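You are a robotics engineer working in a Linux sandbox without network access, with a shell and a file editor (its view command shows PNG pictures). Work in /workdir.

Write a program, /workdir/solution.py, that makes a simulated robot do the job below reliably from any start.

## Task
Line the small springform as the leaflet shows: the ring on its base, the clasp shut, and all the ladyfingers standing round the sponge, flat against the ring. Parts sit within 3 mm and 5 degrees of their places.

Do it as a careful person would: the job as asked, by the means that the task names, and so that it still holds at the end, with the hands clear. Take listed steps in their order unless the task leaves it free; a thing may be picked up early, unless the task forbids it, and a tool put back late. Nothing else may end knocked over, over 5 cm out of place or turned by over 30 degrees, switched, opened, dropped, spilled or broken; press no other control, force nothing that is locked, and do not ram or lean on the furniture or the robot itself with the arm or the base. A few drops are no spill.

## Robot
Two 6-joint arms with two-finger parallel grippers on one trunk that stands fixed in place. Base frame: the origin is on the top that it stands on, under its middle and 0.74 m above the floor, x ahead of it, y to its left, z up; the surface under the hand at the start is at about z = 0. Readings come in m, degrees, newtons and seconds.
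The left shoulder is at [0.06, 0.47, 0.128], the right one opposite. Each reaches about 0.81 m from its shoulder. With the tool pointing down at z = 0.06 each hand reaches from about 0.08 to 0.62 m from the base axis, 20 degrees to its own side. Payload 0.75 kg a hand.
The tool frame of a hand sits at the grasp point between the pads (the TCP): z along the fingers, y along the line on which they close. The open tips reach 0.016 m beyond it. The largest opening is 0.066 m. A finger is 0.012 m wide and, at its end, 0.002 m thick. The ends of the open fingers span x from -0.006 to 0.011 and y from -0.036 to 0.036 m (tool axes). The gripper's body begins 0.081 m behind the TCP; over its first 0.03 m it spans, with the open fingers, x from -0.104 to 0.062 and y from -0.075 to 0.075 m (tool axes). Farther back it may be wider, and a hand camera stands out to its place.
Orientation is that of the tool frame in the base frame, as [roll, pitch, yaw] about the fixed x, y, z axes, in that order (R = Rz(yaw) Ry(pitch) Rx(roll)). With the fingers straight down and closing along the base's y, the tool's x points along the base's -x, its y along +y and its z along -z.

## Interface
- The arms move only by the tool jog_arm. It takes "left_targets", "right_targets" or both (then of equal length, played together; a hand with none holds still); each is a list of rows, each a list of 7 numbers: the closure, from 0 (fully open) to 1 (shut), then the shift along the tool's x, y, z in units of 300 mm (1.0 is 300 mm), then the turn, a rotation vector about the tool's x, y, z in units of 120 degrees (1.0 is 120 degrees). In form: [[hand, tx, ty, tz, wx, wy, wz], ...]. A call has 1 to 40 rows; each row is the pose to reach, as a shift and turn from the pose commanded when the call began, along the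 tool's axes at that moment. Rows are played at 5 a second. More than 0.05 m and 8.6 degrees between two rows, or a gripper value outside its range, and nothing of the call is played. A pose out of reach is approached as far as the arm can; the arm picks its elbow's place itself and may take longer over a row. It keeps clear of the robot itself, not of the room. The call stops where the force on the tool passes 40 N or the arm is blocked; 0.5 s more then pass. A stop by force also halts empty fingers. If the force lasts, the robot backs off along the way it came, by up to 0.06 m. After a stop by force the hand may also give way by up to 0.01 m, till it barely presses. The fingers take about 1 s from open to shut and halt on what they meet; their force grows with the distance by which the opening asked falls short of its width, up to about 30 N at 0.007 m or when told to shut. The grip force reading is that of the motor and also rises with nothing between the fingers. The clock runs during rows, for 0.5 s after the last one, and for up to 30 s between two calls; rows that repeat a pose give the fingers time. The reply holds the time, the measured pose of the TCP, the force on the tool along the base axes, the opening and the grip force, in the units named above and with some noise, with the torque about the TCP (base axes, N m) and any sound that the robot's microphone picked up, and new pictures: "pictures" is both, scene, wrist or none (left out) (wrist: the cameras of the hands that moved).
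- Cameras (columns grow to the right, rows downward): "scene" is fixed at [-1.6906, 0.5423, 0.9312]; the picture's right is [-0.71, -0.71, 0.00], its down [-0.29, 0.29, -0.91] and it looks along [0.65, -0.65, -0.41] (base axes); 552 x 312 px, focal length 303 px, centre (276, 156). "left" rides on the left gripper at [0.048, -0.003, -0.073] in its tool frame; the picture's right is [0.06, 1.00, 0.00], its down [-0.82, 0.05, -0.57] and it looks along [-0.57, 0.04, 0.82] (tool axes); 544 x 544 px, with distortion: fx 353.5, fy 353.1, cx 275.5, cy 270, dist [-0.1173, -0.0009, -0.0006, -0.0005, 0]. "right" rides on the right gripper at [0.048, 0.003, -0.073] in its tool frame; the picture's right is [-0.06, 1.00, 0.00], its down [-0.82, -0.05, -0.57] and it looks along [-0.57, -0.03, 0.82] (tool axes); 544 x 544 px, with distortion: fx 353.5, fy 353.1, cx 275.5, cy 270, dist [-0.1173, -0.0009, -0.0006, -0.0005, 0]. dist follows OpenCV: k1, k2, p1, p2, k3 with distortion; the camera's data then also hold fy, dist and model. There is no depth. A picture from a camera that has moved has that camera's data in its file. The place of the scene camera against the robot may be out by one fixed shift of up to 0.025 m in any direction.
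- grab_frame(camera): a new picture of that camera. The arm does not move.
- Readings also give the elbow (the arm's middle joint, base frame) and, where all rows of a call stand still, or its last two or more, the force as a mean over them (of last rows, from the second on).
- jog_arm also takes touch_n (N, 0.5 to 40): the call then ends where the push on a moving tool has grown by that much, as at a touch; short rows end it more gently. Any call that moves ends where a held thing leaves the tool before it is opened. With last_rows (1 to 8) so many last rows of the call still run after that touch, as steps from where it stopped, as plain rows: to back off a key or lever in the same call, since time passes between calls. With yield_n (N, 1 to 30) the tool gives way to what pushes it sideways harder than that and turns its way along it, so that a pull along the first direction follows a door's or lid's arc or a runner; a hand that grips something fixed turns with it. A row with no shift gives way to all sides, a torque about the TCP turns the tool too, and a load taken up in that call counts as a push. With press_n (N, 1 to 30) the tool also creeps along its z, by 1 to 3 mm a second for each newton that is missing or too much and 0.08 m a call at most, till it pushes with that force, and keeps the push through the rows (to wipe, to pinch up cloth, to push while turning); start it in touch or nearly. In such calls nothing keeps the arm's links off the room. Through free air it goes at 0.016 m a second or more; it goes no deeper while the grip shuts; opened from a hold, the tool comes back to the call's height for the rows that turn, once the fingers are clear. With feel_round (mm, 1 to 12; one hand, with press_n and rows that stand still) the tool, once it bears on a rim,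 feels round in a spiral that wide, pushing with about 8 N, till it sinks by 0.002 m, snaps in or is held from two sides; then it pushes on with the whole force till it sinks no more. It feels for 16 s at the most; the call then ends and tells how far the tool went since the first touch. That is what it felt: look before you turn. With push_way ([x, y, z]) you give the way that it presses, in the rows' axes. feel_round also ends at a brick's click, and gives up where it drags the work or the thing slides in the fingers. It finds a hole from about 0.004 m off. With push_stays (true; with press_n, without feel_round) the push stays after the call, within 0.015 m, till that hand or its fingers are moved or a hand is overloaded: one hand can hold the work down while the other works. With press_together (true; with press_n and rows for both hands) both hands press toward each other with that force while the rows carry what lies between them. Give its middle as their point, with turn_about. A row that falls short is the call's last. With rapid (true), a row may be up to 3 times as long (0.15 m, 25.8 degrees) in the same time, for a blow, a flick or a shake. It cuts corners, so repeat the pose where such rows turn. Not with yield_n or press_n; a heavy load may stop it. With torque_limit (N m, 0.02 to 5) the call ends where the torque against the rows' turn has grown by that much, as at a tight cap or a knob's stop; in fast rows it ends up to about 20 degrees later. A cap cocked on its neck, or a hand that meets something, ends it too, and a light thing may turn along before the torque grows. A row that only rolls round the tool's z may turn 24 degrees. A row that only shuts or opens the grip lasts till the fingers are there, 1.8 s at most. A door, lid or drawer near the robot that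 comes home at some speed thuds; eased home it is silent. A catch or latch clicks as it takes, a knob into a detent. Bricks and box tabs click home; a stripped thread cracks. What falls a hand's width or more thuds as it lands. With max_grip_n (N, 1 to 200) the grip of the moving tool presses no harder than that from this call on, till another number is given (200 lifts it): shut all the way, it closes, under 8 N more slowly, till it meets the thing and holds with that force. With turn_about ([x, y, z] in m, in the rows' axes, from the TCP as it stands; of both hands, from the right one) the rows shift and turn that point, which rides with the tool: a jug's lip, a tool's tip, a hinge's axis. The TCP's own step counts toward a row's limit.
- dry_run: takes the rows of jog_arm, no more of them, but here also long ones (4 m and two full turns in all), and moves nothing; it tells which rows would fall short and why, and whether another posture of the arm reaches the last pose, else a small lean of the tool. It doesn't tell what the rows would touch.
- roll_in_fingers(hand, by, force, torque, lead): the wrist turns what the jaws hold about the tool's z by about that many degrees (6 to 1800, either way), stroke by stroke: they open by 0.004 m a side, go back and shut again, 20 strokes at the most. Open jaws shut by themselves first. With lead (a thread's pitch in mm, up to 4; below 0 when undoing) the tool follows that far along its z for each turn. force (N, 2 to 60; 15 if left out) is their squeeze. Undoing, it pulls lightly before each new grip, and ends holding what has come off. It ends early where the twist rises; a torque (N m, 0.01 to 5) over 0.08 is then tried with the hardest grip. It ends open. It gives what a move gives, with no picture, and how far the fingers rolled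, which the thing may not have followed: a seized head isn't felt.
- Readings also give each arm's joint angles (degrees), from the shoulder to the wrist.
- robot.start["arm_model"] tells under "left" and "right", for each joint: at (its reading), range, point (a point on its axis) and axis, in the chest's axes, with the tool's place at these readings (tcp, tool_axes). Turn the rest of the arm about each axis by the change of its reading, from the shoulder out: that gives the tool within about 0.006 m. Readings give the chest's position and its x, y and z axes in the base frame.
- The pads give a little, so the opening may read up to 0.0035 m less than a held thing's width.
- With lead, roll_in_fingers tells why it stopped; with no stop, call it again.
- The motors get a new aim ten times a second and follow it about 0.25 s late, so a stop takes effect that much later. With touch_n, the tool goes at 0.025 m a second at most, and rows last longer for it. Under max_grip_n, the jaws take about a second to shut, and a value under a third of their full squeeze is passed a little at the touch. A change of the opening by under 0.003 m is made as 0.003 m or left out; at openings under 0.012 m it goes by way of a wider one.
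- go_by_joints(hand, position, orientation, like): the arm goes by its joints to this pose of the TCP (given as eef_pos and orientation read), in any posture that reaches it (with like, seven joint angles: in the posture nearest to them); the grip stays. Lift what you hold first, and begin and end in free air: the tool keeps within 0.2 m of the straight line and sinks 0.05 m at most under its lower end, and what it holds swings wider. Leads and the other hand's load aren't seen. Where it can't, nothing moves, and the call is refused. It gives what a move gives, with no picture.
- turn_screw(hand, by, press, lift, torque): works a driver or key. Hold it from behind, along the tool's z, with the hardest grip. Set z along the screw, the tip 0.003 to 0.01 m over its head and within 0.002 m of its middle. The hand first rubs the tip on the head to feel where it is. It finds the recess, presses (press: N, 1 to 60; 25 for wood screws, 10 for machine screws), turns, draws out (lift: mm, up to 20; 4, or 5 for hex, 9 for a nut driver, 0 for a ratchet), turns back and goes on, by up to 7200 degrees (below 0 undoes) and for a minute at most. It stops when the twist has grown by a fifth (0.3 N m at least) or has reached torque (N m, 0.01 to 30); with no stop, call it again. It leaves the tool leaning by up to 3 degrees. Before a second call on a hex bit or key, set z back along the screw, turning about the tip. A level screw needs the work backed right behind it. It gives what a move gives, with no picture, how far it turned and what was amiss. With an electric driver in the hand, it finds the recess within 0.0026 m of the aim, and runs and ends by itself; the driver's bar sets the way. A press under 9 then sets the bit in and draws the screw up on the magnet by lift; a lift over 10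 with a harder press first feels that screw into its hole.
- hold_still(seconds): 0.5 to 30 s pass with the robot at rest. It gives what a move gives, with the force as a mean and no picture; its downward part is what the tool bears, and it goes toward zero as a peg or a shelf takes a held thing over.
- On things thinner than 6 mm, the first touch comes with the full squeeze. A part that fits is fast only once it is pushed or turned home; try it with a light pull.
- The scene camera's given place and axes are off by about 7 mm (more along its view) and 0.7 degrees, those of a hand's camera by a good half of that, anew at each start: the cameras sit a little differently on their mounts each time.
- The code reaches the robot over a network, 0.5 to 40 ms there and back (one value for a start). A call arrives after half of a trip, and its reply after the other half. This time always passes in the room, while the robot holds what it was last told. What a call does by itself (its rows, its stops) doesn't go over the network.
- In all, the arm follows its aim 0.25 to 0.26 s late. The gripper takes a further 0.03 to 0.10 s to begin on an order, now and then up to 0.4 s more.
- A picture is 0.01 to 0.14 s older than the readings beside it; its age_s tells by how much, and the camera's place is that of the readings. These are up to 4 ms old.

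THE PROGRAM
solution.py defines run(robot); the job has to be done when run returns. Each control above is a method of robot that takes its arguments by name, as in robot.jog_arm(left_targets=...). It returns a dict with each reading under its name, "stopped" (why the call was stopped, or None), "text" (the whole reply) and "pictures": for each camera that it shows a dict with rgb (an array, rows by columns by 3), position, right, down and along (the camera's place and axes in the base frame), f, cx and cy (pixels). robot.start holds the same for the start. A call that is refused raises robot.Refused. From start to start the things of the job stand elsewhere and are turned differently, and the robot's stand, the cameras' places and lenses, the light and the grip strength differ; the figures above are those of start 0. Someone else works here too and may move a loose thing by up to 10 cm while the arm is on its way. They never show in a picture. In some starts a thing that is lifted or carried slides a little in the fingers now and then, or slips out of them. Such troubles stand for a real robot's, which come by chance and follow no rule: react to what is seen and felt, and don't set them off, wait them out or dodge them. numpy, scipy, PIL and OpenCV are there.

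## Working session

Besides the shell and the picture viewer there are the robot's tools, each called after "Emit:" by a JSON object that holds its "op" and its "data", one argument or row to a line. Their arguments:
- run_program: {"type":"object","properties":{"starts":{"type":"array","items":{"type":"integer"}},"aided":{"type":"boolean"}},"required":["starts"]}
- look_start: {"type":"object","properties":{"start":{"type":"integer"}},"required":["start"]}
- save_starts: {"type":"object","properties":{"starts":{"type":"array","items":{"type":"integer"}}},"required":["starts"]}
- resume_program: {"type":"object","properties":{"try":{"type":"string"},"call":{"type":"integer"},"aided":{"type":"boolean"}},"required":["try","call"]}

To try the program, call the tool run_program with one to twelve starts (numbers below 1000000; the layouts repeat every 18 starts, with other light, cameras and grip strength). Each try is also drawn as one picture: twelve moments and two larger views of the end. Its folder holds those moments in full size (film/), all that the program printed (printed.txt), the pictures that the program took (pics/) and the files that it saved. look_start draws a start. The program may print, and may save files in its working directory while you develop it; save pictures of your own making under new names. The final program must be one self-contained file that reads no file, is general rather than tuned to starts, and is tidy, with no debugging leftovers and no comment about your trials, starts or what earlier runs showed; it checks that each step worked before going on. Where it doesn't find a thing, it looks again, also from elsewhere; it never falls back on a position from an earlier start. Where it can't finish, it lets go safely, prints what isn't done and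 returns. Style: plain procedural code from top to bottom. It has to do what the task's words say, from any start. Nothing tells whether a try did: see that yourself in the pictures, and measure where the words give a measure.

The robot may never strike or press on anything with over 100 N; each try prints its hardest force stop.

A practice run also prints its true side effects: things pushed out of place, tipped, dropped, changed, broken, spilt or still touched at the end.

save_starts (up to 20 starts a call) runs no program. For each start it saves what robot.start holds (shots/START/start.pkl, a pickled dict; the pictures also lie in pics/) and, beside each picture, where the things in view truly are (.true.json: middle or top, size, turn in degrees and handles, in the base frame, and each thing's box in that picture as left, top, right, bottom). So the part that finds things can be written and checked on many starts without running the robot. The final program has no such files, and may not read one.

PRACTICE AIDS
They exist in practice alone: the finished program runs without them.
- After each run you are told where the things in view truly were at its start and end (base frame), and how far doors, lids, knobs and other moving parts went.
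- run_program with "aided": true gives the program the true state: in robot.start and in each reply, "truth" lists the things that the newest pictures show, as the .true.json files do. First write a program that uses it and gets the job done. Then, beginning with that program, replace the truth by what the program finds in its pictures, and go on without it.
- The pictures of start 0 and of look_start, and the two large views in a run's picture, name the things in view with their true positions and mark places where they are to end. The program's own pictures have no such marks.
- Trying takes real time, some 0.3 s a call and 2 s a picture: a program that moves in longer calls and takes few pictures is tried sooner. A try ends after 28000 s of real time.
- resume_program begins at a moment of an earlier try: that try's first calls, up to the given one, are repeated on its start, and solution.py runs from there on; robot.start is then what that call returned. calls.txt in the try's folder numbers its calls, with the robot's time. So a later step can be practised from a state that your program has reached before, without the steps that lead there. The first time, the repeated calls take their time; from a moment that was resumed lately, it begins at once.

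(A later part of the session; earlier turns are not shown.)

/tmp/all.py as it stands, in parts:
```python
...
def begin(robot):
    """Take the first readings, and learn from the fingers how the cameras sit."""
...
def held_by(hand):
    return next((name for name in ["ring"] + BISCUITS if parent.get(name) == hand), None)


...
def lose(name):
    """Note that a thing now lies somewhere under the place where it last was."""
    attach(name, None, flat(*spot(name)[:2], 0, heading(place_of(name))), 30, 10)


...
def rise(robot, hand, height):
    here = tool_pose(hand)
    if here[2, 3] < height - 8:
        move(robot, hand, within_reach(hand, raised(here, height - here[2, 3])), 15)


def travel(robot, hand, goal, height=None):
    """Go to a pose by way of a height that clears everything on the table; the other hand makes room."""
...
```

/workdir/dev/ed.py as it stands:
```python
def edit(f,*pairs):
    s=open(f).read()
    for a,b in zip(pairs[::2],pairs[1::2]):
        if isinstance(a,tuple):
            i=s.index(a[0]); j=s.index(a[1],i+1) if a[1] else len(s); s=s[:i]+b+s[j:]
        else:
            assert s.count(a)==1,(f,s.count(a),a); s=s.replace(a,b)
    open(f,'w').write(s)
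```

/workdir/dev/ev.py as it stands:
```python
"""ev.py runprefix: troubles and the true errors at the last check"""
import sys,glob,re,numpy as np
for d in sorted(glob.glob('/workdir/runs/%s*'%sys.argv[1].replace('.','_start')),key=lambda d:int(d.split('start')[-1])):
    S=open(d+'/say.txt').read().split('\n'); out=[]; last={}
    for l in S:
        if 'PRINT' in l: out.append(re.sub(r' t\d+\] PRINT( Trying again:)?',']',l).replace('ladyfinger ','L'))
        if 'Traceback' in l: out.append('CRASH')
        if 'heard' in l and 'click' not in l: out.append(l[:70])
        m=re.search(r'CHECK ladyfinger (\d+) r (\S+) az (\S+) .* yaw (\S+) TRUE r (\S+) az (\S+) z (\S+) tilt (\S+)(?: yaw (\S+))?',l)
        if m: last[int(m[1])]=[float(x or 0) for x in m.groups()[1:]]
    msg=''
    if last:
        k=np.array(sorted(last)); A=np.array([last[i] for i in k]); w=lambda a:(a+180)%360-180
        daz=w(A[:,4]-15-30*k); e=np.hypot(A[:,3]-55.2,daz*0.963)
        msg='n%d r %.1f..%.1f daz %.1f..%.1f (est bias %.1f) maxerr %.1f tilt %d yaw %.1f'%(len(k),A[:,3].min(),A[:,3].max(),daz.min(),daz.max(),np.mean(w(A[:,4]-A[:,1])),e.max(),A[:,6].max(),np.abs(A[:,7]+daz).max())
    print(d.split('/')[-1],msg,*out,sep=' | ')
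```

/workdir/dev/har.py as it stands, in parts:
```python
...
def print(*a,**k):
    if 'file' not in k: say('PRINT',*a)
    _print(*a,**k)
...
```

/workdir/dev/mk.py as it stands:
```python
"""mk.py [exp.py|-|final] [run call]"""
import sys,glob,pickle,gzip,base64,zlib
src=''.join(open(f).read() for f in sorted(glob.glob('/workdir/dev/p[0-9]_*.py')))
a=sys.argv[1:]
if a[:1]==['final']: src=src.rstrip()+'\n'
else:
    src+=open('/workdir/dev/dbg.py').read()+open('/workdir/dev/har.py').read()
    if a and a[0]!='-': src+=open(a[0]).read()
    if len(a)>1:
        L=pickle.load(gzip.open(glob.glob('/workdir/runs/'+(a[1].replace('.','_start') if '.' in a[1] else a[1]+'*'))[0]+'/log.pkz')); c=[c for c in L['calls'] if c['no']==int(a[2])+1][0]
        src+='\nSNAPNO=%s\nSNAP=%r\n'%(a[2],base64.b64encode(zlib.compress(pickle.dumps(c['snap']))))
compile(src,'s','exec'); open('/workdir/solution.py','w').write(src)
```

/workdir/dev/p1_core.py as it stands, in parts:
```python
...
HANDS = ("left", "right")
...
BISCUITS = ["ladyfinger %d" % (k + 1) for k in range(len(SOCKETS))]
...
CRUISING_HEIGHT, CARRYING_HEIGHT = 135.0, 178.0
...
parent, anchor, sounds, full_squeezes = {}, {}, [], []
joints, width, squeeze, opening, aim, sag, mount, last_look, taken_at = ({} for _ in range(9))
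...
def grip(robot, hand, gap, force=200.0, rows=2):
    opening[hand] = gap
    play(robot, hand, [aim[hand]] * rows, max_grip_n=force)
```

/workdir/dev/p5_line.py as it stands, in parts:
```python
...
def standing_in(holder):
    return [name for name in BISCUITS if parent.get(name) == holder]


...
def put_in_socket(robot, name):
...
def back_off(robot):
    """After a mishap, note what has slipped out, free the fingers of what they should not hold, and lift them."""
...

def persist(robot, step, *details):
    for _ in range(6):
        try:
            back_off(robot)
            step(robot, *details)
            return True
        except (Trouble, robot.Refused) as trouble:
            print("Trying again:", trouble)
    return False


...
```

```bash
cd /workdir/dev; mkdir -p e; cp p[1-5]_*.py e/; python3 - <<'E'
from ed import edit
edit('p5_line.py',('def persist(robot',None),'''def let_go(robot):
    """Put what a hand still holds back where it was taken."""
    for hand in HANDS:
        if held_by(hand) in BISCUITS:
            put_in_socket(robot, held_by(hand))
        elif held_by(hand):
            travel(robot, hand, taken_at[hand])
            grip(robot, hand, 18)
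            lose("ring")
            rise(robot, hand, CRUISING_HEIGHT)


def persist(robot, step, *details):
    """Take a step, several times if need be, and tell whether it has worked."""
    for _ in range(6):
        try:
            back_off(robot)
            step(robot, *details)
            return True
        except (Trouble, robot.Refused) as trouble:
            print("Trouble:", trouble)
    return False


def line_pan(robot):
    """Take the steps in their order, and tell what is not done."""
    if not persist(robot, set_ring_on_base):
        return "the ring is not on the base, its clasp is open and the pan is not lined"
    if not persist(robot, shut_clasp):
        return "the clasp is not shut and the pan is not lined"
    if not persist(robot, ready_pan):
        return "the pan is not lined"
    for name in BISCUITS * 2:
        if parent[name] != "ring" and not persist(robot, place_biscuit, name) and not persist(robot, let_go):
            return "the pan is only partly lined"
    tidy = persist(robot, tidy_lining)
    missing = len(BISCUITS) - len(standing_in("ring"))
    if missing:
        return "%d of the ladyfingers are not in the pan" % missing
    return None if tidy else "not all the ladyfingers stand at their places"


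def run(robot):
    begin(robot)
    undone = line_pan(robot)
    persist(robot, let_go)
    print("Not done: %s." % undone if undone else "The springform is lined.")
''')
E
sed -i 's/( Trying again:)?/( Trying again:| Trouble:)?/' ev.py; python3 mk.py -
```

```text
(no output)
```

Emit:
{"op": "run_program", "data": {
  "starts": [24,34,35,36,37,38,39,40],
  "aided": true
}}

```text
start 24: the program ran to its end; ended at 497 s after 397 calls; force stops 0; side effects: none; picture: runs/032_start24/film.png
truly, at the start (base frame, m): small pan base middle [0.326, 0.104, 0.015], turned -21.0 degrees; small pan ring middle [0.351, 0.381, 0.026], turned -109.0 degrees; ladyfinger middle [0.321, -0.296, 0.052], turned 177.0 degrees; ladyfinger middle [0.323, -0.26, 0.052], turned 177.0 degrees; ladyfinger middle [0.325, -0.224, 0.052], turned 177.0 degrees; ladyfinger middle [0.327, -0.188, 0.052], turned 177.0 degrees; ladyfinger middle [0.329, -0.152, 0.052], turned 177.0 degrees; ladyfinger middle [0.331, -0.116, 0.052], turned 177.0 degrees; ladyfinger middle [0.265, -0.292, 0.052], turned 177.0 degrees; ladyfinger middle [0.267, -0.257, 0.052], turned 177.0 degrees; ladyfinger middle [0.269, -0.221, 0.052], turned 177.0 degrees; ladyfinger middle [0.271, -0.185, 0.052], turned 177.0 degrees; ladyfinger middle [0.273, -0.149, 0.052], turned 177.0 degrees; ladyfinger middle [0.275, -0.113, 0.052], turned 177.0 degrees; springform leaflet middle [0.571, 0.049, 0.133], turned -89.0 degrees; striped tea towel middle [0.37, -0.43, 0.023], its own corners [[0.37, -0.462, 0.001], [0.48, -0.37, 0.009], [0.367, -0.375, 0.039], [0.214, -0.519, 0.001]], 21% lying open
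truly, at the end (base frame, m): small pan base middle [0.155, -0.09, 0.015], turned -18.0 degrees; small pan ring middle [0.155, -0.09, 0.029], turned -138.0 degrees; ladyfinger middle [0.126, -0.135, 0.049], turned 147.0 degrees; ladyfinger middle [0.106, -0.114, 0.049], turned 116.0 degrees; ladyfinger middle [0.101, -0.087, 0.049], turned -93.0 degrees; ladyfinger middle [0.109, -0.059, 0.049], turned -124.0 degrees; ladyfinger middle [0.131, -0.041, 0.049], turned -153.0 degrees; ladyfinger middle [0.158, -0.034, 0.049], turned 176.0 degrees; ladyfinger middle [0.186, -0.044, 0.049], turned 146.0 degrees; ladyfinger middle [0.204, -0.065, 0.049], turned 117.0 degrees; ladyfinger middle [0.21, -0.093, 0.049], turned -94.0 degrees; ladyfinger middle [0.201, -0.119, 0.049], turned -123.0 degrees; ladyfinger middle [0.181, -0.139, 0.049], turned -153.0 degrees; ladyfinger middle [0.153, -0.145, 0.049], turned 177.0 degrees; small pan clasp middle [0.118, -0.029, 0.031], turned to 0.0 degrees (shut 0.0, open 90.0); biscuit rack middle [0.295, -0.21, 0.015], turned -93.0 degrees
truly, parts that move: small pan clasp turns from 0 (shut) to 90 (open) degrees: 90 at the start, -0 to 90 on the way, 0 at the end
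The springform is lined.

start 34: the program ran to its end; ended at 477 s after 373 calls; force stops 0; side effects: none; picture: runs/032_start34/film.png
truly, at the start (base frame, m): small pan base middle [0.29, 0.042, 0.015], turned -177.0 degrees; small pan ring middle [0.306, 0.253, 0.026], turned -46.0 degrees; ladyfinger middle [0.402, -0.403, 0.052], turned -168.0 degrees; ladyfinger middle [0.395, -0.368, 0.052], turned -168.0 degrees; ladyfinger middle [0.388, -0.333, 0.052], turned -168.0 degrees; ladyfinger middle [0.38, -0.298, 0.052], turned -168.0 degrees; ladyfinger middle [0.373, -0.262, 0.052], turned -168.0 degrees; ladyfinger middle [0.366, -0.227, 0.052], turned -168.0 degrees; ladyfinger middle [0.347, -0.415, 0.052], turned -168.0 degrees; ladyfinger middle [0.34, -0.379, 0.052], turned -168.0 degrees; ladyfinger middle [0.333, -0.344, 0.052], turned -168.0 degrees; ladyfinger middle [0.325, -0.309, 0.052], turned -168.0 degrees; ladyfinger middle [0.318, -0.274, 0.052], turned -168.0 degrees; ladyfinger middle [0.311, -0.238, 0.052], turned -168.0 degrees; striped tea towel middle [0.37, -0.53, 0.023], its own corners [[0.37, -0.562, 0.001], [0.48, -0.47, 0.009], [0.367, -0.475, 0.039], [0.214, -0.619, 0.001]], 21% lying open; biscuit rack middle [0.357, -0.321, 0.015], turned -78.0 degrees
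truly, at the end (base frame, m): small pan base middle [0.211, -0.078, 0.015], turned -173.0 degrees; small pan ring middle [0.211, -0.077, 0.029], turned -136.0 degrees; ladyfinger middle [0.184, -0.126, 0.049], turned 150.0 degrees; ladyfinger middle [0.164, -0.104, 0.049], turned 119.0 degrees; ladyfinger middle [0.156, -0.077, 0.049], turned -90.0 degrees; ladyfinger middle [0.164, -0.05, 0.049], turned -121.0 degrees; ladyfinger middle [0.184, -0.03, 0.049], turned -150.0 degrees; ladyfinger middle [0.211, -0.022, 0.049], turned 179.0 degrees; ladyfinger middle [0.24, -0.031, 0.049], turned 149.0 degrees; ladyfinger middle [0.259, -0.05, 0.049], turned 120.0 degrees; ladyfinger middle [0.267, -0.077, 0.049], turned -91.0 degrees; ladyfinger middle [0.258, -0.105, 0.049], turned -121.0 degrees; ladyfinger middle [0.238, -0.125, 0.049], turned -150.0 degrees; ladyfinger middle [0.211, -0.133, 0.049], turned 180.0 degrees; small pan clasp middle [0.172, -0.018, 0.031], turned to 0.0 degrees (shut 0.0, open 90.0); biscuit rack middle [0.353, -0.324, 0.015], turned -78.0 degrees
truly, parts that move: small pan clasp turns from 0 (shut) to 90 (open) degrees: 90 at the start, -0 to 90 on the way, 0 at the end
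The springform is lined.

start 35: the program ran to its end; ended at 498 s after 423 calls; force stops 0; side effects: none; picture: runs/032_start35/film.png
truly, at the start (base frame, m): small pan base middle [0.348, 0.06, 0.015], turned 143.0 degrees; small pan ring middle [0.324, 0.339, 0.026], turned -127.0 degrees; ladyfinger middle [0.308, -0.292, 0.052], turned 167.0 degrees; ladyfinger middle [0.316, -0.257, 0.052], turned 167.0 degrees; ladyfinger middle [0.324, -0.222, 0.052], turned 167.0 degrees; ladyfinger middle [0.332, -0.187, 0.052], turned 167.0 degrees; ladyfinger middle [0.34, -0.152, 0.052], turned 167.0 degrees; ladyfinger middle [0.348, -0.117, 0.052], turned 167.0 degrees; ladyfinger middle [0.253, -0.28, 0.052], turned 167.0 degrees; ladyfinger middle [0.261, -0.245, 0.052], turned 167.0 degrees; ladyfinger middle [0.269, -0.209, 0.052], turned 167.0 degrees; ladyfinger middle [0.277, -0.174, 0.052], turned 167.0 degrees; ladyfinger middle [0.286, -0.139, 0.052], turned 167.0 degrees; ladyfinger middle [0.294, -0.104, 0.052], turned 167.0 degrees; striped tea towel middle [0.37, -0.43, 0.023], its own corners [[0.37, -0.462, 0.001], [0.48, -0.37, 0.009], [0.367, -0.375, 0.039], [0.214, -0.519, 0.001]], 21% lying open; biscuit rack middle [0.301, -0.198, 0.015], turned -103.0 degrees
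truly, at the end (base frame, m): small pan base middle [0.168, -0.084, 0.015], turned 145.0 degrees; small pan ring middle [0.168, -0.084, 0.029], turned -127.0 degrees; ladyfinger middle [0.147, -0.134, 0.049], turned 157.0 degrees; ladyfinger middle [0.125, -0.117, 0.049], turned 128.0 degrees; ladyfinger middle [0.114, -0.092, 0.049], turned -81.0 degrees; ladyfinger middle [0.118, -0.063, 0.049], turned -112.0 degrees; ladyfinger middle [0.133, -0.04, 0.049], turned -141.0 degrees; ladyfinger middle [0.159, -0.03, 0.049], turned -171.0 degrees; ladyfinger middle [0.188, -0.032, 0.049], turned 160.0 degrees; ladyfinger middle [0.21, -0.05, 0.049], turned 130.0 degrees; ladyfinger middle [0.222, -0.076, 0.049], turned -82.0 degrees; ladyfinger middle [0.218, -0.106, 0.049], turned -109.0 degrees; ladyfinger middle [0.203, -0.127, 0.049], turned -143.0 degrees; ladyfinger middle [0.177, -0.139, 0.049], turned -171.0 degrees; small pan clasp middle [0.12, -0.032, 0.031], turned to 0.0 degrees (shut 0.0, open 90.0); biscuit rack middle [0.291, -0.215, 0.015], turned -102.0 degrees
truly, parts that move: small pan clasp turns from 0 (shut) to 90 (open) degrees: 90 at the start, -0 to 90 on the way, 0 at the end
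Trouble: the ring has been moved
The springform is lined.

start 36: the program ran to its end; ended at 488 s after 392 calls; force stops 0; side effects: none; picture: runs/032_start36/film.png
truly, at the start (base frame, m): small pan base middle [0.344, 0.09, 0.015], turned -75.0 degrees; small pan ring middle [0.309, 0.411, 0.026], turned -70.0 degrees; ladyfinger middle [0.356, -0.295, 0.052], turned -180.0 degrees; ladyfinger middle [0.356, -0.259, 0.052], turned -180.0 degrees; ladyfinger middle [0.356, -0.223, 0.052], turned -180.0 degrees; ladyfinger middle [0.356, -0.187, 0.052], turned -180.0 degrees; ladyfinger middle [0.356, -0.151, 0.052], turned -180.0 degrees; ladyfinger middle [0.356, -0.115, 0.052], turned -180.0 degrees; ladyfinger middle [0.3, -0.295, 0.052], turned -180.0 degrees; ladyfinger middle [0.3, -0.259, 0.052], turned -180.0 degrees; ladyfinger middle [0.3, -0.223, 0.052], turned -180.0 degrees; ladyfinger middle [0.3, -0.187, 0.052], turned -180.0 degrees; ladyfinger middle [0.3, -0.151, 0.052], turned -180.0 degrees; ladyfinger middle [0.3, -0.115, 0.052], turned -180.0 degrees; springform leaflet middle [0.562, 0.089, 0.133], turned -90.0 degrees; biscuit rack middle [0.328, -0.205, 0.015], turned -90.0 degrees
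truly, at the end (base frame, m): small pan base middle [0.162, -0.087, 0.015], turned -69.0 degrees; small pan ring middle [0.161, -0.086, 0.029], turned -127.0 degrees; ladyfinger middle [0.141, -0.137, 0.049], turned 158.0 degrees; ladyfinger middle [0.118, -0.12, 0.049], turned 127.0 degrees; ladyfinger middle [0.106, -0.093, 0.049], turned -83.0 degrees; ladyfinger middle [0.111, -0.065, 0.049], turned -112.0 degrees; ladyfinger middle [0.129, -0.043, 0.049], turned -142.0 degrees; ladyfinger middle [0.154, -0.032, 0.049], turned -172.0 degrees; ladyfinger middle [0.182, -0.036, 0.049], turned 159.0 degrees; ladyfinger middle [0.205, -0.052, 0.049], turned 128.0 degrees; ladyfinger middle [0.217, -0.078, 0.049], turned -83.0 degrees; ladyfinger middle [0.213, -0.106, 0.049], turned -111.0 degrees; ladyfinger middle [0.195, -0.129, 0.049], turned -142.0 degrees; ladyfinger middle [0.17, -0.141, 0.049], turned -171.0 degrees; small pan clasp middle [0.114, -0.033, 0.031], turned to 0.0 degrees (shut 0.0, open 90.0); biscuit rack middle [0.324, -0.21, 0.015], turned -90.0 degrees
truly, parts that move: small pan clasp turns from 0 (shut) to 90 (open) degrees: 90 at the start, -0 to 90 on the way, 0 at the end
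The springform is lined.

start 37: the program ran to its end; ended at 590 s after 479 calls; force stops 0; side effects: none; picture: runs/032_start37/film.png
truly, at the start (base frame, m): small pan base middle [0.268, -0.04, 0.015], turned -171.0 degrees; small pan ring middle [0.251, 0.347, 0.026], turned -60.0 degrees; ladyfinger middle [0.324, -0.356, 0.052], turned 169.0 degrees; ladyfinger middle [0.331, -0.321, 0.052], turned 169.0 degrees; ladyfinger middle [0.338, -0.285, 0.052], turned 169.0 degrees; ladyfinger middle [0.344, -0.25, 0.052], turned 169.0 degrees; ladyfinger middle [0.351, -0.215, 0.052], turned 169.0 degrees; ladyfinger middle [0.358, -0.179, 0.052], turned 169.0 degrees; ladyfinger middle [0.269, -0.346, 0.052], turned 169.0 degrees; ladyfinger middle [0.276, -0.31, 0.052], turned 169.0 degrees; ladyfinger middle [0.283, -0.275, 0.052], turned 169.0 degrees; ladyfinger middle [0.289, -0.24, 0.052], turned 169.0 degrees; ladyfinger middle [0.296, -0.204, 0.052], turned 169.0 degrees; ladyfinger middle [0.303, -0.169, 0.052], turned 169.0 degrees; striped tea towel middle [0.37, -0.48, 0.023], its own corners [[0.37, -0.512, 0.001], [0.48, -0.42, 0.009], [0.367, -0.425, 0.039], [0.214, -0.569, 0.001]], 21% lying open; biscuit rack middle [0.313, -0.263, 0.015], turned -101.0 degrees
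truly, at the end (base frame, m): small pan base middle [0.219, -0.079, 0.015], turned -167.0 degrees; small pan ring middle [0.219, -0.079, 0.029], turned -148.0 degrees; ladyfinger middle [0.182, -0.119, 0.049], turned 136.0 degrees; ladyfinger middle [0.166, -0.093, 0.049], turned 106.0 degrees; ladyfinger middle [0.165, -0.067, 0.049], turned -107.0 degrees; ladyfinger middle [0.178, -0.042, 0.049], turned -133.0 degrees; ladyfinger middle [0.203, -0.027, 0.049], turned -164.0 degrees; ladyfinger middle [0.232, -0.025, 0.049], turned 167.0 degrees; ladyfinger middle [0.255, -0.039, 0.049], turned 132.0 degrees; ladyfinger middle [0.272, -0.065, 0.049], turned 107.0 degrees; ladyfinger middle [0.271, -0.093, 0.049], turned -101.0 degrees; ladyfinger middle [0.259, -0.116, 0.049], turned -135.0 degrees; ladyfinger middle [0.235, -0.132, 0.049], turned -164.0 degrees; ladyfinger middle [0.208, -0.131, 0.049], turned 167.0 degrees; small pan clasp middle [0.193, -0.013, 0.031], turned to 0.0 degrees (shut 0.0, open 90.0); biscuit rack middle [0.311, -0.267, 0.015], turned -100.0 degrees
truly, parts that move: small pan clasp turns from 0 (shut) to 90 (open) degrees: 90 at the start, -0 to 90 on the way, 0 at the end
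Trouble: ladyfinger 3 is not at its place
Trouble: ladyfingers had shifted and were set again
Trouble: ladyfingers had shifted and were set again
The springform is lined.

start 38: the program ran to its end; ended at 532 s after 433 calls; force stops 0; side effects: none; picture: runs/032_start38/film.png
truly, at the start (base frame, m): small pan base middle [0.329, 0.025, 0.015], turned 135.0 degrees; small pan ring middle [0.371, 0.248, 0.026], turned -91.0 degrees; ladyfinger middle [0.407, -0.296, 0.052], turned -167.0 degrees; ladyfinger middle [0.399, -0.261, 0.052], turned -167.0 degrees; ladyfinger middle [0.391, -0.226, 0.052], turned -167.0 degrees; ladyfinger middle [0.383, -0.191, 0.052], turned -167.0 degrees; ladyfinger middle [0.375, -0.156, 0.052], turned -167.0 degrees; ladyfinger middle [0.368, -0.121, 0.052], turned -167.0 degrees; ladyfinger middle [0.352, -0.309, 0.052], turned -167.0 degrees; ladyfinger middle [0.344, -0.273, 0.052], turned -167.0 degrees; ladyfinger middle [0.336, -0.238, 0.052], turned -167.0 degrees; ladyfinger middle [0.329, -0.203, 0.052], turned -167.0 degrees; ladyfinger middle [0.321, -0.168, 0.052], turned -167.0 degrees; ladyfinger middle [0.313, -0.133, 0.052], turned -167.0 degrees; small pan clasp middle [0.278, 0.236, 0.028], turned to 90.0 degrees (shut 0.0, open 90.0); biscuit rack middle [0.36, -0.215, 0.015], turned -77.0 degrees
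truly, at the end (base frame, m): small pan base middle [0.192, -0.066, 0.015], turned 140.0 degrees; small pan ring middle [0.191, -0.067, 0.029], turned -126.0 degrees; ladyfinger middle [0.174, -0.117, 0.049], turned 160.0 degrees; ladyfinger middle [0.15, -0.1, 0.049], turned 128.0 degrees; ladyfinger middle [0.138, -0.074, 0.049], turned -82.0 degrees; ladyfinger middle [0.14, -0.046, 0.049], turned -112.0 degrees; ladyfinger middle [0.158, -0.024, 0.049], turned -142.0 degrees; ladyfinger middle [0.182, -0.012, 0.049], turned -169.0 degrees; ladyfinger middle [0.212, -0.015, 0.049], turned 158.0 degrees; ladyfinger middle [0.235, -0.032, 0.049], turned 128.0 degrees; ladyfinger middle [0.246, -0.057, 0.049], turned -82.0 degrees; ladyfinger middle [0.243, -0.085, 0.049], turned -111.0 degrees; ladyfinger middle [0.228, -0.106, 0.049], turned -144.0 degrees; ladyfinger middle [0.204, -0.119, 0.049], turned -170.0 degrees; small pan clasp middle [0.143, -0.015, 0.031], turned to 0.0 degrees (shut 0.0, open 90.0); biscuit rack middle [0.355, -0.22, 0.015], turned -77.0 degrees
truly, parts that move: small pan clasp turns from 0 (shut) to 90 (open) degrees: 90 at the start, -0 to 90 on the way, 0 at the end
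Trouble: ladyfingers had shifted and were set again
The springform is lined.

start 39: the program ran to its end; ended at 467 s after 380 calls; force stops 0; side effects: none; picture: runs/032_start39/film.png
truly, at the start (base frame, m): small pan base middle [0.336, 0.051, 0.015], turned 41.0 degrees; small pan ring middle [0.41, 0.354, 0.026], turned -72.0 degrees; ladyfinger middle [0.355, -0.304, 0.052], turned -178.0 degrees; ladyfinger middle [0.353, -0.268, 0.052], turned -178.0 degrees; ladyfinger middle [0.352, -0.232, 0.052], turned -178.0 degrees; ladyfinger middle [0.35, -0.196, 0.052], turned -178.0 degrees; ladyfinger middle [0.349, -0.16, 0.052], turned -178.0 degrees; ladyfinger middle [0.347, -0.124, 0.052], turned -178.0 degrees; ladyfinger middle [0.299, -0.306, 0.052], turned -178.0 degrees; ladyfinger middle [0.297, -0.27, 0.052], turned -178.0 degrees; ladyfinger middle [0.296, -0.234, 0.052], turned -178.0 degrees; ladyfinger middle [0.294, -0.198, 0.052], turned -178.0 degrees; ladyfinger middle [0.293, -0.162, 0.052], turned -178.0 degrees; ladyfinger middle [0.291, -0.126, 0.052], turned -178.0 degrees; biscuit rack middle [0.323, -0.215, 0.015], turned -88.0 degrees; springform leaflet middle [0.574, -0.019, 0.133], turned -94.0 degrees
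truly, at the end (base frame, m): small pan base middle [0.163, -0.08, 0.015], turned 44.0 degrees; small pan ring middle [0.162, -0.081, 0.029], turned -123.0 degrees; ladyfinger middle [0.147, -0.132, 0.049], turned 161.0 degrees; ladyfinger middle [0.123, -0.115, 0.049], turned 131.0 degrees; ladyfinger middle [0.109, -0.09, 0.049], turned 101.0 degrees; ladyfinger middle [0.111, -0.062, 0.049], turned -107.0 degrees; ladyfinger middle [0.127, -0.038, 0.049], turned -136.0 degrees; ladyfinger middle [0.153, -0.026, 0.049], turned -167.0 degrees; ladyfinger middle [0.179, -0.03, 0.049], turned 163.0 degrees; ladyfinger middle [0.204, -0.044, 0.049], turned 132.0 degrees; ladyfinger middle [0.216, -0.069, 0.049], turned 102.0 degrees; ladyfinger middle [0.215, -0.097, 0.049], turned -108.0 degrees; ladyfinger middle [0.201, -0.12, 0.049], turned -138.0 degrees; ladyfinger middle [0.176, -0.134, 0.049], turned -168.0 degrees; small pan clasp middle [0.111, -0.031, 0.031], turned to 0.0 degrees (shut 0.0, open 90.0); biscuit rack middle [0.318, -0.222, 0.015], turned -87.0 degrees
truly, parts that move: small pan clasp turns from 0 (shut) to 90 (open) degrees: 90 at the start, -0 to 90 on the way, 0 at the end
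The springform is lined.

start 40: the program ran to its end; ended at 460 s after 377 calls; force stops 0; side effects: none; picture: runs/032_start40/film.png
truly, at the start (base frame, m): small pan base middle [0.341, 0.057, 0.015], turned -155.0 degrees; small pan ring middle [0.353, 0.253, 0.026], turned -116.0 degrees; ladyfinger middle [0.327, -0.301, 0.052], turned 166.0 degrees; ladyfinger middle [0.335, -0.266, 0.052], turned 166.0 degrees; ladyfinger middle [0.344, -0.231, 0.052], turned 166.0 degrees; ladyfinger middle [0.352, -0.196, 0.052], turned 166.0 degrees; ladyfinger middle [0.361, -0.161, 0.052], turned 166.0 degrees; ladyfinger middle [0.37, -0.126, 0.052], turned 166.0 degrees; ladyfinger middle [0.272, -0.288, 0.052], turned 166.0 degrees; ladyfinger middle [0.281, -0.253, 0.052], turned 166.0 degrees; ladyfinger middle [0.289, -0.218, 0.052], turned 166.0 degrees; ladyfinger middle [0.298, -0.183, 0.052], turned 166.0 degrees; ladyfinger middle [0.307, -0.148, 0.052], turned 166.0 degrees; ladyfinger middle [0.315, -0.113, 0.052], turned 166.0 degrees; biscuit rack middle [0.321, -0.207, 0.015], turned -104.0 degrees; springform leaflet middle [0.585, 0.025, 0.133], turned -85.0 degrees
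truly, at the end (base frame, m): small pan base middle [0.18, -0.083, 0.015], turned -149.0 degrees; small pan ring middle [0.179, -0.083, 0.029], turned -134.0 degrees; ladyfinger middle [0.154, -0.131, 0.049], turned 150.0 degrees; ladyfinger middle [0.133, -0.11, 0.049], turned 120.0 degrees; ladyfinger middle [0.126, -0.083, 0.049], turned -90.0 degrees; ladyfinger middle [0.131, -0.056, 0.049], turned -119.0 degrees; ladyfinger middle [0.153, -0.036, 0.049], turned -150.0 degrees; ladyfinger middle [0.18, -0.028, 0.049], turned -180.0 degrees; ladyfinger middle [0.206, -0.036, 0.049], turned 150.0 degrees; ladyfinger middle [0.227, -0.055, 0.049], turned 120.0 degrees; ladyfinger middle [0.235, -0.082, 0.049], turned -90.0 degrees; ladyfinger middle [0.228, -0.109, 0.049], turned -119.0 degrees; ladyfinger middle [0.209, -0.13, 0.049], turned -149.0 degrees; ladyfinger middle [0.183, -0.138, 0.049], turned -178.0 degrees; small pan clasp middle [0.139, -0.025, 0.031], turned to 0.0 degrees (shut 0.0, open 90.0); biscuit rack middle [0.316, -0.216, 0.015], turned -103.0 degrees
truly, parts that move: small pan clasp turns from 0 (shut) to 90 (open) degrees: 90 at the start, -0 to 90 on the way, 0 at the end
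The springform is lined.
```

```bash
cd /workdir/dev; python3 ev.py 032; grep -n "CHECK\|PRINT" ../runs/032_start37/say.txt | cut -c1-190 | sed -n '1,200p' | awk 'NR<=22 || NR>=40'
```

```text
032_start24 | n12 r 53.5..56.1 daz -1.0..1.0 (est bias 0.6) maxerr 1.7 tilt 0 yaw 1.0 | [c397 v143] The springform is lined.
032_start34 | n12 r 53.7..56.0 daz -0.7..2.0 (est bias 1.7) maxerr 2.1 tilt 0 yaw 1.0 | [c373 v134] The springform is lined.
032_start35 | n12 r 54.0..56.2 daz -1.7..1.5 (est bias 0.3) maxerr 1.7 tilt 0 yaw 3.0 | [c9 v5] the ring has been moved | [c423 v154] The springform is lined.
032_start36 | n12 r 53.4..56.3 daz -1.9..1.6 (est bias -0.1) maxerr 2.1 tilt 0 yaw 1.0 | [c392 v140] The springform is lined.
032_start37 | n12 r 53.2..55.5 daz -2.2..1.1 (est bias -0.4) maxerr 2.4 tilt 0 yaw 5.0 | [c185 v62] L3 is not at its place | [c448 v158] ladyfingers had shifted and were set again | [c472 v165] ladyfingers had shifted and were set again | [c479 v168] The springform is lined.
032_start38 | n12 r 53.8..55.7 daz -0.7..3.8 (est bias 1.0) maxerr 3.8 tilt 0 yaw 3.0 | [c426 v149] ladyfingers had shifted and were set again | [c433 v152] The springform is lined.
032_start39 | n12 r 52.5..55.5 daz -1.5..1.5 (est bias -0.3) maxerr 2.7 tilt 0 yaw 2.0 | [c380 v139] The springform is lined.
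032_start40 | n12 r 53.7..55.9 daz -1.1..2.1 (est bias -0.1) maxerr 2.0 tilt 0 yaw 1.0 | [c377 v135] The springform is lined.
178:[c124 v39 t174]    CHECK ladyfinger 1 r 54.5 az 46.3 z 54.9 out 0.2 tang 0.3 yaw -1.1 TRUE r 54.1 az 47.3 z 56 tilt 0 yaw -1.3 dtool -0.9 0.4
184:[c127 v40 t177]    CHECK ladyfinger 1 r 55.5 az 44.7 z 54.3 out -0.8 tang 0.5 yaw 0.8 TRUE r 54.6 az 45.2 z 55 tilt 1 yaw 0.8 dtool -0.5 0.9
189:[c129 v41 t178]    CHECK ladyfinger 1 r 54.4 az 45.5 z 53.7 out -0.1 tang 0.0 yaw 0.0 TRUE r 54.3 az 46.2 z 54 tilt 0 yaw -0.2 dtool -0.7 0.0
197:[c133 v42 t183]    CHECK ladyfinger 1 r 54.2 az 46.3 z 49.1 out -0.2 tang 0.1 yaw -0.7 TRUE r 54.1 az 47.3 z 49 tilt 0 yaw -1.3 dtool -0.9 0.1
226:[c150 v49 t201]    CHECK ladyfinger 2 r 55.1 az 76.0 z 56.7 out -0.0 tang -0.0 yaw 0.0 TRUE r 55.4 az 75.8 z 58 tilt 1 yaw 1.2 dtool 0.2 -0.3
234:[c154 v50 t205]    CHECK ladyfinger 2 r 55.3 az 75.3 z 49.1 out -0.2 tang 0.0 yaw 1.0 TRUE r 55.4 az 75.8 z 49 tilt 0 yaw 1.2 dtool -0.4 -0.1
263:[c171 v57 t223]    CHECK ladyfinger 3 r 54.9 az 105.8 z 55.7 out -0.7 tang 0.1 yaw -0.4 TRUE r 55.2 az 105.5 z 57 tilt 1 yaw 0.5 dtool 0.3 -0.3
269:[c174 v58 t226]    CHECK ladyfinger 3 r 55.9 az 104.0 z 54.4 out -0.2 tang 0.5 yaw 0.5 TRUE r 55.9 az 104.7 z 56 tilt 1 yaw 0.3 dtool -0.7 -0.0
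274:[c176 v59 t227]    CHECK ladyfinger 3 r 55.3 az 106.8 z 53.9 out -0.3 tang -0.2 yaw -2.2 TRUE r 55.2 az 106.9 z 55 tilt 2 yaw -1.9 dtool -0.1 0.0
280:[c179 v60 t231]    CHECK ladyfinger 3 r 54.5 az 107.0 z 56.8 out -0.3 tang -0.1 yaw -1.9 TRUE r 54.6 az 107.7 z 58 tilt 3 yaw -2.7 dtool -0.7 -0.0
285:[c181 v61 t232]    CHECK ladyfinger 3 r 55.1 az 105.5 z 52.9 out -0.2 tang -0.1 yaw -0.4 TRUE r 55.2 az 105.5 z 54 tilt 3 yaw -0.5 dtool 0.0 -0.1
293:[c185 v62 t237]    CHECK ladyfinger 3 r 55.5 az 107.8 z 49.1 out 0.1 tang 0.1 yaw -3.2 TRUE r 55.3 az 108.4 z 49 tilt 1 yaw -2.4 dtool -0.6 0.2
294:[c185 v62 t237] PRINT Trouble: ladyfinger 3 is not at its place
309:[c196 v64 t249]    CHECK ladyfinger 3 r 56.4 az 103.9 z 55.1 out -0.1 tang 0.8 yaw -0.1 TRUE r 56.6 az 104.0 z 56 tilt 0 yaw 0.0 dtool -0.1 -0.2
314:[c198 v65 t250]    CHECK ladyfinger 3 r 54.5 az 106.1 z 54.0 out 0.2 tang -0.3 yaw -1.1 TRUE r 54.5 az 106.2 z 55 tilt 1 yaw -1.2 dtool -0.1 0.0
322:[c202 v66 t255]    CHECK ladyfinger 3 r 54.5 az 106.2 z 49.1 out 0.0 tang 0.1 yaw -0.8 TRUE r 53.8 az 107.0 z 49 tilt 0 yaw -1.0 dtool -0.7 0.7
351:[c219 v73 t275]    CHECK ladyfinger 4 r 53.7 az 136.0 z 55.1 out 0.2 tang -0.0 yaw -0.8 TRUE r 53.2 az 137.1 z 56 tilt 1 yaw -1.1 dtool -1.0 0.6
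356:[c221 v74 t276]    CHECK ladyfinger 4 r 54.6 az 135.8 z 52.7 out 0.1 tang 0.0 yaw -0.8 TRUE r 54.1 az 137.3 z 54 tilt 1 yaw -1.3 dtool -1.3 0.5
364:[c225 v75 t280]    CHECK ladyfinger 4 r 54.4 az 135.1 z 49.0 out -0.0 tang 0.1 yaw -0.1 TRUE r 54.3 az 136.2 z 49 tilt 0 yaw -0.2 dtool -1.0 0.1
393:[c242 v82 t301]    CHECK ladyfinger 5 r 56.2 az 165.7 z 56.5 out -0.3 tang -0.6 yaw -0.4 TRUE r 56.0 az 166.8 z 57 tilt 1 yaw -1.8 dtool 1.0 -0.2
398:[c244 v83 t302]    CHECK ladyfinger 5 r 55.0 az 164.9 z 52.4 out 0.2 tang -0.2 yaw 0.3 TRUE r 55.7 az 165.8 z 52 tilt 2 yaw -0.8 dtool 0.8 0.6
404:[c247 v84 t305]    CHECK ladyfinger 5 r 54.2 az 163.7 z 54.7 out -0.0 tang -0.2 yaw 1.0 TRUE r 54.4 az 165.1 z 55 tilt 1 yaw -1.1 dtool 1.3 0.2
609:[c358 v126 t429]    CHECK ladyfinger 9 r 55.4 az -75.3 z 49.3 out -0.5 tang -0.2 yaw 2.7 TRUE r 55.2 az -74.1 z 49 tilt 0 yaw -0.9 dtool 1.1 -0.2
638:[c375 v133 t449]    CHECK ladyfinger 10 r 55.2 az -45.1 z 55.4 out -0.3 tang 0.1 yaw -0.8 TRUE r 55.1 az -43.5 z 56 tilt 1 yaw -2.5 dtool 1.6 -0.2
646:[c379 v134 t455]    CHECK ladyfinger 10 r 55.0 az -44.9 z 49.3 out 0.2 tang -0.0 yaw -2.0 TRUE r 55.1 az -43.5 z 49 tilt 0 yaw -2.5 dtool 1.3 0.0
675:[c396 v141 t475]    CHECK ladyfinger 11 r 54.4 az -16.2 z 55.6 out -0.3 tang 0.3 yaw 1.1 TRUE r 54.1 az -15.9 z 56 tilt 1 yaw 0.9 dtool -0.3 0.2
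683:[c400 v142 t480]    CHECK ladyfinger 11 r 55.1 az -17.1 z 49.2 out 0.3 tang 0.0 yaw 2.0 TRUE r 54.8 az -17.2 z 49 tilt 0 yaw 1.2 dtool 0.0 0.3
711:[c417 v149 t500]    CHECK ladyfinger 12 r 54.0 az 15.5 z 55.5 out -0.1 tang 0.6 yaw -0.6 TRUE r 53.8 az 14.5 z 57 tilt 1 yaw -0.5 dtool 1.0 0.2
719:[c421 v150 t505]    CHECK ladyfinger 12 r 54.7 az 14.8 z 49.2 out 0.3 tang 0.1 yaw -0.6 TRUE r 54.5 az 15.2 z 49 tilt 0 yaw -1.2 dtool -0.5 0.2
772:[c428 v153 t520]    CHECK ladyfinger 1 r 54.3 az 46.7 z 49.0 out 0.7 tang 0.3 yaw -1.0 TRUE r 54.3 az 45.2 z 49 tilt 0 yaw -0.2 dtool 1.0 -0.9
773:[c428 v153 t520]    CHECK ladyfinger 2 r 55.7 az 75.3 z 49.3 out -0.2 tang -0.2 yaw -0.1 TRUE r 55.4 az 74.8 z 49 tilt 0 yaw -0.8 dtool 0.5 -0.3
774:[c428 v153 t520]    CHECK ladyfinger 3 r 54.8 az 106.5 z 49.1 out -0.1 tang -0.2 yaw -1.3 TRUE r 53.8 az 106.0 z 49 tilt 0 yaw -1.0 dtool 0.9 -0.6
775:[c428 v153 t520]    CHECK ladyfinger 4 r 55.3 az 135.7 z 49.2 out -1.3 tang -0.2 yaw 1.1 TRUE r 53.4 az 135.0 z 49 tilt 0 yaw -0.0 dtool 1.1 -1.7
776:[c428 v153 t520]    CHECK ladyfinger 5 r 56.6 az 167.3 z 49.1 out 0.1 tang 0.1 yaw -5.1 TRUE r 56.0 az 166.8 z 49 tilt 0 yaw -5.8 dtool -0.3 -0.7
777:[c428 v153 t520]    CHECK ladyfinger 6 r 54.9 az -164.9 z 49.3 out -0.3 tang -0.1 yaw 0.2 TRUE r 53.8 az -165.5 z 49 tilt 0 yaw -0.5 dtool -0.7 -1.0
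778:[c428 v153 t520]    CHECK ladyfinger 7 r 56.2 az -135.7 z 49.2 out -0.9 tang 0.1 yaw 0.7 TRUE r 55.5 az -135.5 z 49 tilt 0 yaw 0.5 dtool -0.3 -0.6
779:[c428 v153 t520]    CHECK ladyfinger 8 r 54.5 az -104.9 z 49.2 out -0.2 tang 0.1 yaw -0.2 TRUE r 54.4 az -104.9 z 49 tilt 0 yaw -1.1 dtool -0.1 -0.1
780:[c428 v153 t520]    CHECK ladyfinger 9 r 55.2 az -73.6 z 49.3 out 0.3 tang 0.1 yaw 0.5 TRUE r 55.2 az -74.1 z 49 tilt 0 yaw -0.9 dtool 0.1 0.4
781:[c428 v153 t520]    CHECK ladyfinger 10 r 55.4 az -44.3 z 49.4 out 0.1 tang -0.1 yaw -4.1 TRUE r 55.3 az -44.5 z 49 tilt 0 yaw -4.5 dtool 0.1 0.2
782:[c428 v153 t520]    CHECK ladyfinger 11 r 54.8 az -17.2 z 49.4 out 0.1 tang -0.0 yaw 4.2 TRUE r 54.8 az -17.2 z 49 tilt 0 yaw 1.2 dtool 0.0 -0.0
783:[c428 v153 t520]    CHECK ladyfinger 12 r 54.6 az 15.4 z 48.8 out 0.3 tang 0.0 yaw -0.8 TRUE r 54.5 az 15.2 z 49 tilt 0 yaw -1.2 dtool 0.2 0.1
798:[c439 v155 t532]    CHECK ladyfinger 5 r 55.5 az 166.0 z 55.0 out -0.6 tang -0.9 yaw -3.3 TRUE r 54.7 az 166.1 z 55 tilt 0 yaw -5.1 dtool 0.1 -0.8
803:[c441 v156 t534]    CHECK ladyfinger 5 r 55.8 az 165.7 z 53.3 out -0.0 tang -1.1 yaw -1.0 TRUE r 55.4 az 164.8 z 53 tilt 1 yaw -1.8 dtool -0.8 -0.5
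809:[c444 v157 t537]    CHECK ladyfinger 5 r 55.9 az 165.0 z 54.2 out 0.1 tang -0.6 yaw 0.1 TRUE r 55.1 az 163.8 z 54 tilt 2 yaw 0.2 dtool -1.2 -0.9
817:[c448 v158 t542]    CHECK ladyfinger 5 r 55.4 az 163.3 z 49.1 out -0.2 tang -0.1 yaw 1.9 TRUE r 54.8 az 162.8 z 49 tilt 0 yaw 2.2 dtool -0.4 -0.6
818:[c448 v158 t542] PRINT Trouble: ladyfingers had shifted and were set again
869:[c455 v161 t558]    CHECK ladyfinger 1 r 57.2 az 47.2 z 48.9 out -3.5 tang 0.6 yaw -1.0 TRUE r 54.3 az 45.2 z 49 tilt 0 yaw -0.2 dtool 3.4 0.9
870:[c455 v161 t558]    CHECK ladyfinger 2 r 55.7 az 75.3 z 49.3 out -0.1 tang -0.2 yaw 0.1 TRUE r 55.4 az 74.8 z 49 tilt 0 yaw -0.8 dtool 0.5 -0.3
871:[c455 v161 t558]    CHECK ladyfinger 3 r 55.1 az 105.9 z 49.1 out 0.0 tang -0.2 yaw -1.6 TRUE r 54.5 az 105.2 z 49 tilt 0 yaw -2.2 dtool 0.4 -0.8
872:[c455 v161 t558]    CHECK ladyfinger 4 r 55.1 az 134.1 z 49.2 out -1.0 tang -0.2 yaw 4.4 TRUE r 53.9 az 132.9 z 49 tilt 0 yaw 4.1 dtool 0.3 -1.6
873:[c455 v161 t558]    CHECK ladyfinger 5 r 55.4 az 163.7 z 49.1 out 0.1 tang -0.1 yaw 1.9 TRUE r 54.8 az 162.8 z 49 tilt 0 yaw 2.2 dtool -0.6 -0.8
874:[c455 v161 t558]    CHECK ladyfinger 6 r 54.2 az -164.2 z 49.3 out -0.1 tang 0.1 yaw -4.0 TRUE r 53.8 az -164.0 z 49 tilt 0 yaw -6.0 dtool 0.1 -0.4
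875:[c455 v161 t558]    CHECK ladyfinger 7 r 55.9 az -135.1 z 49.3 out -0.6 tang -0.2 yaw 1.1 TRUE r 55.5 az -135.5 z 49 tilt 0 yaw 0.5 dtool -0.6 -0.0
876:[c455 v161 t558]    CHECK ladyfinger 8 r 54.4 az -104.7 z 49.2 out -0.0 tang 0.0 yaw 0.4 TRUE r 54.4 az -104.9 z 49 tilt 0 yaw -1.1 dtool -0.0 0.2
877:[c455 v161 t558]    CHECK ladyfinger 9 r 55.3 az -73.6 z 49.3 out -0.0 tang 0.2 yaw 0.3 TRUE r 55.2 az -74.1 z 49 tilt 0 yaw -0.9 dtool 0.0 0.5
878:[c455 v161 t558]    CHECK ladyfinger 10 r 55.5 az -44.1 z 49.4 out -0.3 tang 0.0 yaw -4.5 TRUE r 55.3 az -44.5 z 49 tilt 0 yaw -4.5 dtool 0.1 0.4
879:[c455 v161 t558]    CHECK ladyfinger 11 r 54.6 az -16.5 z 49.2 out 0.0 tang 0.2 yaw 1.8 TRUE r 54.8 az -17.2 z 49 tilt 0 yaw 1.2 dtool 0.7 0.0
880:[c455 v161 t558]    CHECK ladyfinger 12 r 54.5 az 15.6 z 48.7 out 0.4 tang -0.0 yaw -1.1 TRUE r 54.5 az 15.2 z 49 tilt 0 yaw -1.2 dtool 0.4 -0.1
895:[c466 v163 t570]    CHECK ladyfinger 1 r 55.9 az 44.9 z 55.0 out -0.2 tang 1.0 yaw 0.0 TRUE r 55.8 az 43.5 z 55 tilt 0 yaw 0.5 dtool 1.4 0.1
900:[c468 v164 t572]    CHECK ladyfinger 1 r 54.6 az 46.3 z 52.3 out 0.3 tang 0.3 yaw -0.7 TRUE r 54.3 az 45.2 z 53 tilt 1 yaw -0.2 dtool 1.0 0.2
910:[c472 v165 t576]    CHECK ladyfinger 1 r 53.6 az 46.9 z 49.1 out 0.3 tang 0.1 yaw -1.2 TRUE r 53.2 az 46.1 z 49 tilt 0 yaw -1.1 dtool 0.8 0.4
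911:[c472 v165 t576] PRINT Trouble: ladyfingers had shifted and were set again
960:[c479 v168 t590]    CHECK ladyfinger 1 r 53.4 az 46.7 z 49.2 out 0.1 tang 0.2 yaw -2.0 TRUE r 53.2 az 46.1 z 49 tilt 0 yaw -1.1 dtool 0.6 -0.2
961:[c479 v168 t590]    CHECK ladyfinger 2 r 55.7 az 75.3 z 49.4 out -0.1 tang -0.3 yaw -0.1 TRUE r 55.4 az 74.8 z 49 tilt 0 yaw -0.8 dtool 0.5 -0.4
962:[c479 v168 t590]    CHECK ladyfinger 3 r 55.0 az 105.7 z 49.2 out 0.1 tang -0.2 yaw -1.8 TRUE r 54.5 az 105.2 z 49 tilt 0 yaw -2.2 dtool 0.4 -0.5
963:[c479 v168 t590]    CHECK ladyfinger 4 r 55.0 az 133.9 z 49.2 out -0.9 tang -0.0 yaw 4.8 TRUE r 53.9 az 132.9 z 49 tilt 0 yaw 4.1 dtool 0.3 -1.4
964:[c479 v168 t590]    CHECK ladyfinger 5 r 55.3 az 163.6 z 49.1 out 0.2 tang -0.2 yaw 2.0 TRUE r 54.8 az 162.8 z 49 tilt 0 yaw 2.2 dtool -0.5 -0.7
965:[c479 v168 t590]    CHECK ladyfinger 6 r 54.1 az -164.3 z 49.3 out 0.1 tang 0.1 yaw -4.4 TRUE r 53.8 az -164.0 z 49 tilt 0 yaw -6.0 dtool 0.3 -0.3
966:[c479 v168 t590]    CHECK ladyfinger 7 r 55.8 az -135.1 z 49.3 out -0.6 tang -0.4 yaw 0.5 TRUE r 55.5 az -135.5 z 49 tilt 0 yaw 0.5 dtool -0.4 0.0
967:[c479 v168 t590]    CHECK ladyfinger 8 r 54.3 az -104.9 z 49.2 out -0.1 tang -0.1 yaw 0.5 TRUE r 54.4 az -104.9 z 49 tilt 0 yaw -1.1 dtool 0.1 0.1
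968:[c479 v168 t590]    CHECK ladyfinger 9 r 55.3 az -73.7 z 49.3 out -0.4 tang 0.3 yaw -0.3 TRUE r 55.2 az -74.1 z 49 tilt 0 yaw -0.9 dtool -0.1 0.4
969:[c479 v168 t590]    CHECK ladyfinger 10 r 55.4 az -44.3 z 49.4 out -0.5 tang 0.2 yaw -4.8 TRUE r 55.3 az -44.5 z 49 tilt 0 yaw -4.5 dtool 0.1 0.2
970:[c479 v168 t590]    CHECK ladyfinger 11 r 54.4 az -16.3 z 49.1 out -0.1 tang 0.2 yaw 0.1 TRUE r 54.8 az -17.2 z 49 tilt 0 yaw 1.2 dtool 1.0 -0.0
971:[c479 v168 t590]    CHECK ladyfinger 12 r 54.4 az 15.6 z 48.7 out 0.3 tang 0.1 yaw -0.7 TRUE r 54.5 az 15.2 z 49 tilt 0 yaw -1.2 dtool 0.3 -0.2
972:[c479 v168 t590] PRINT The springform is lined.
```

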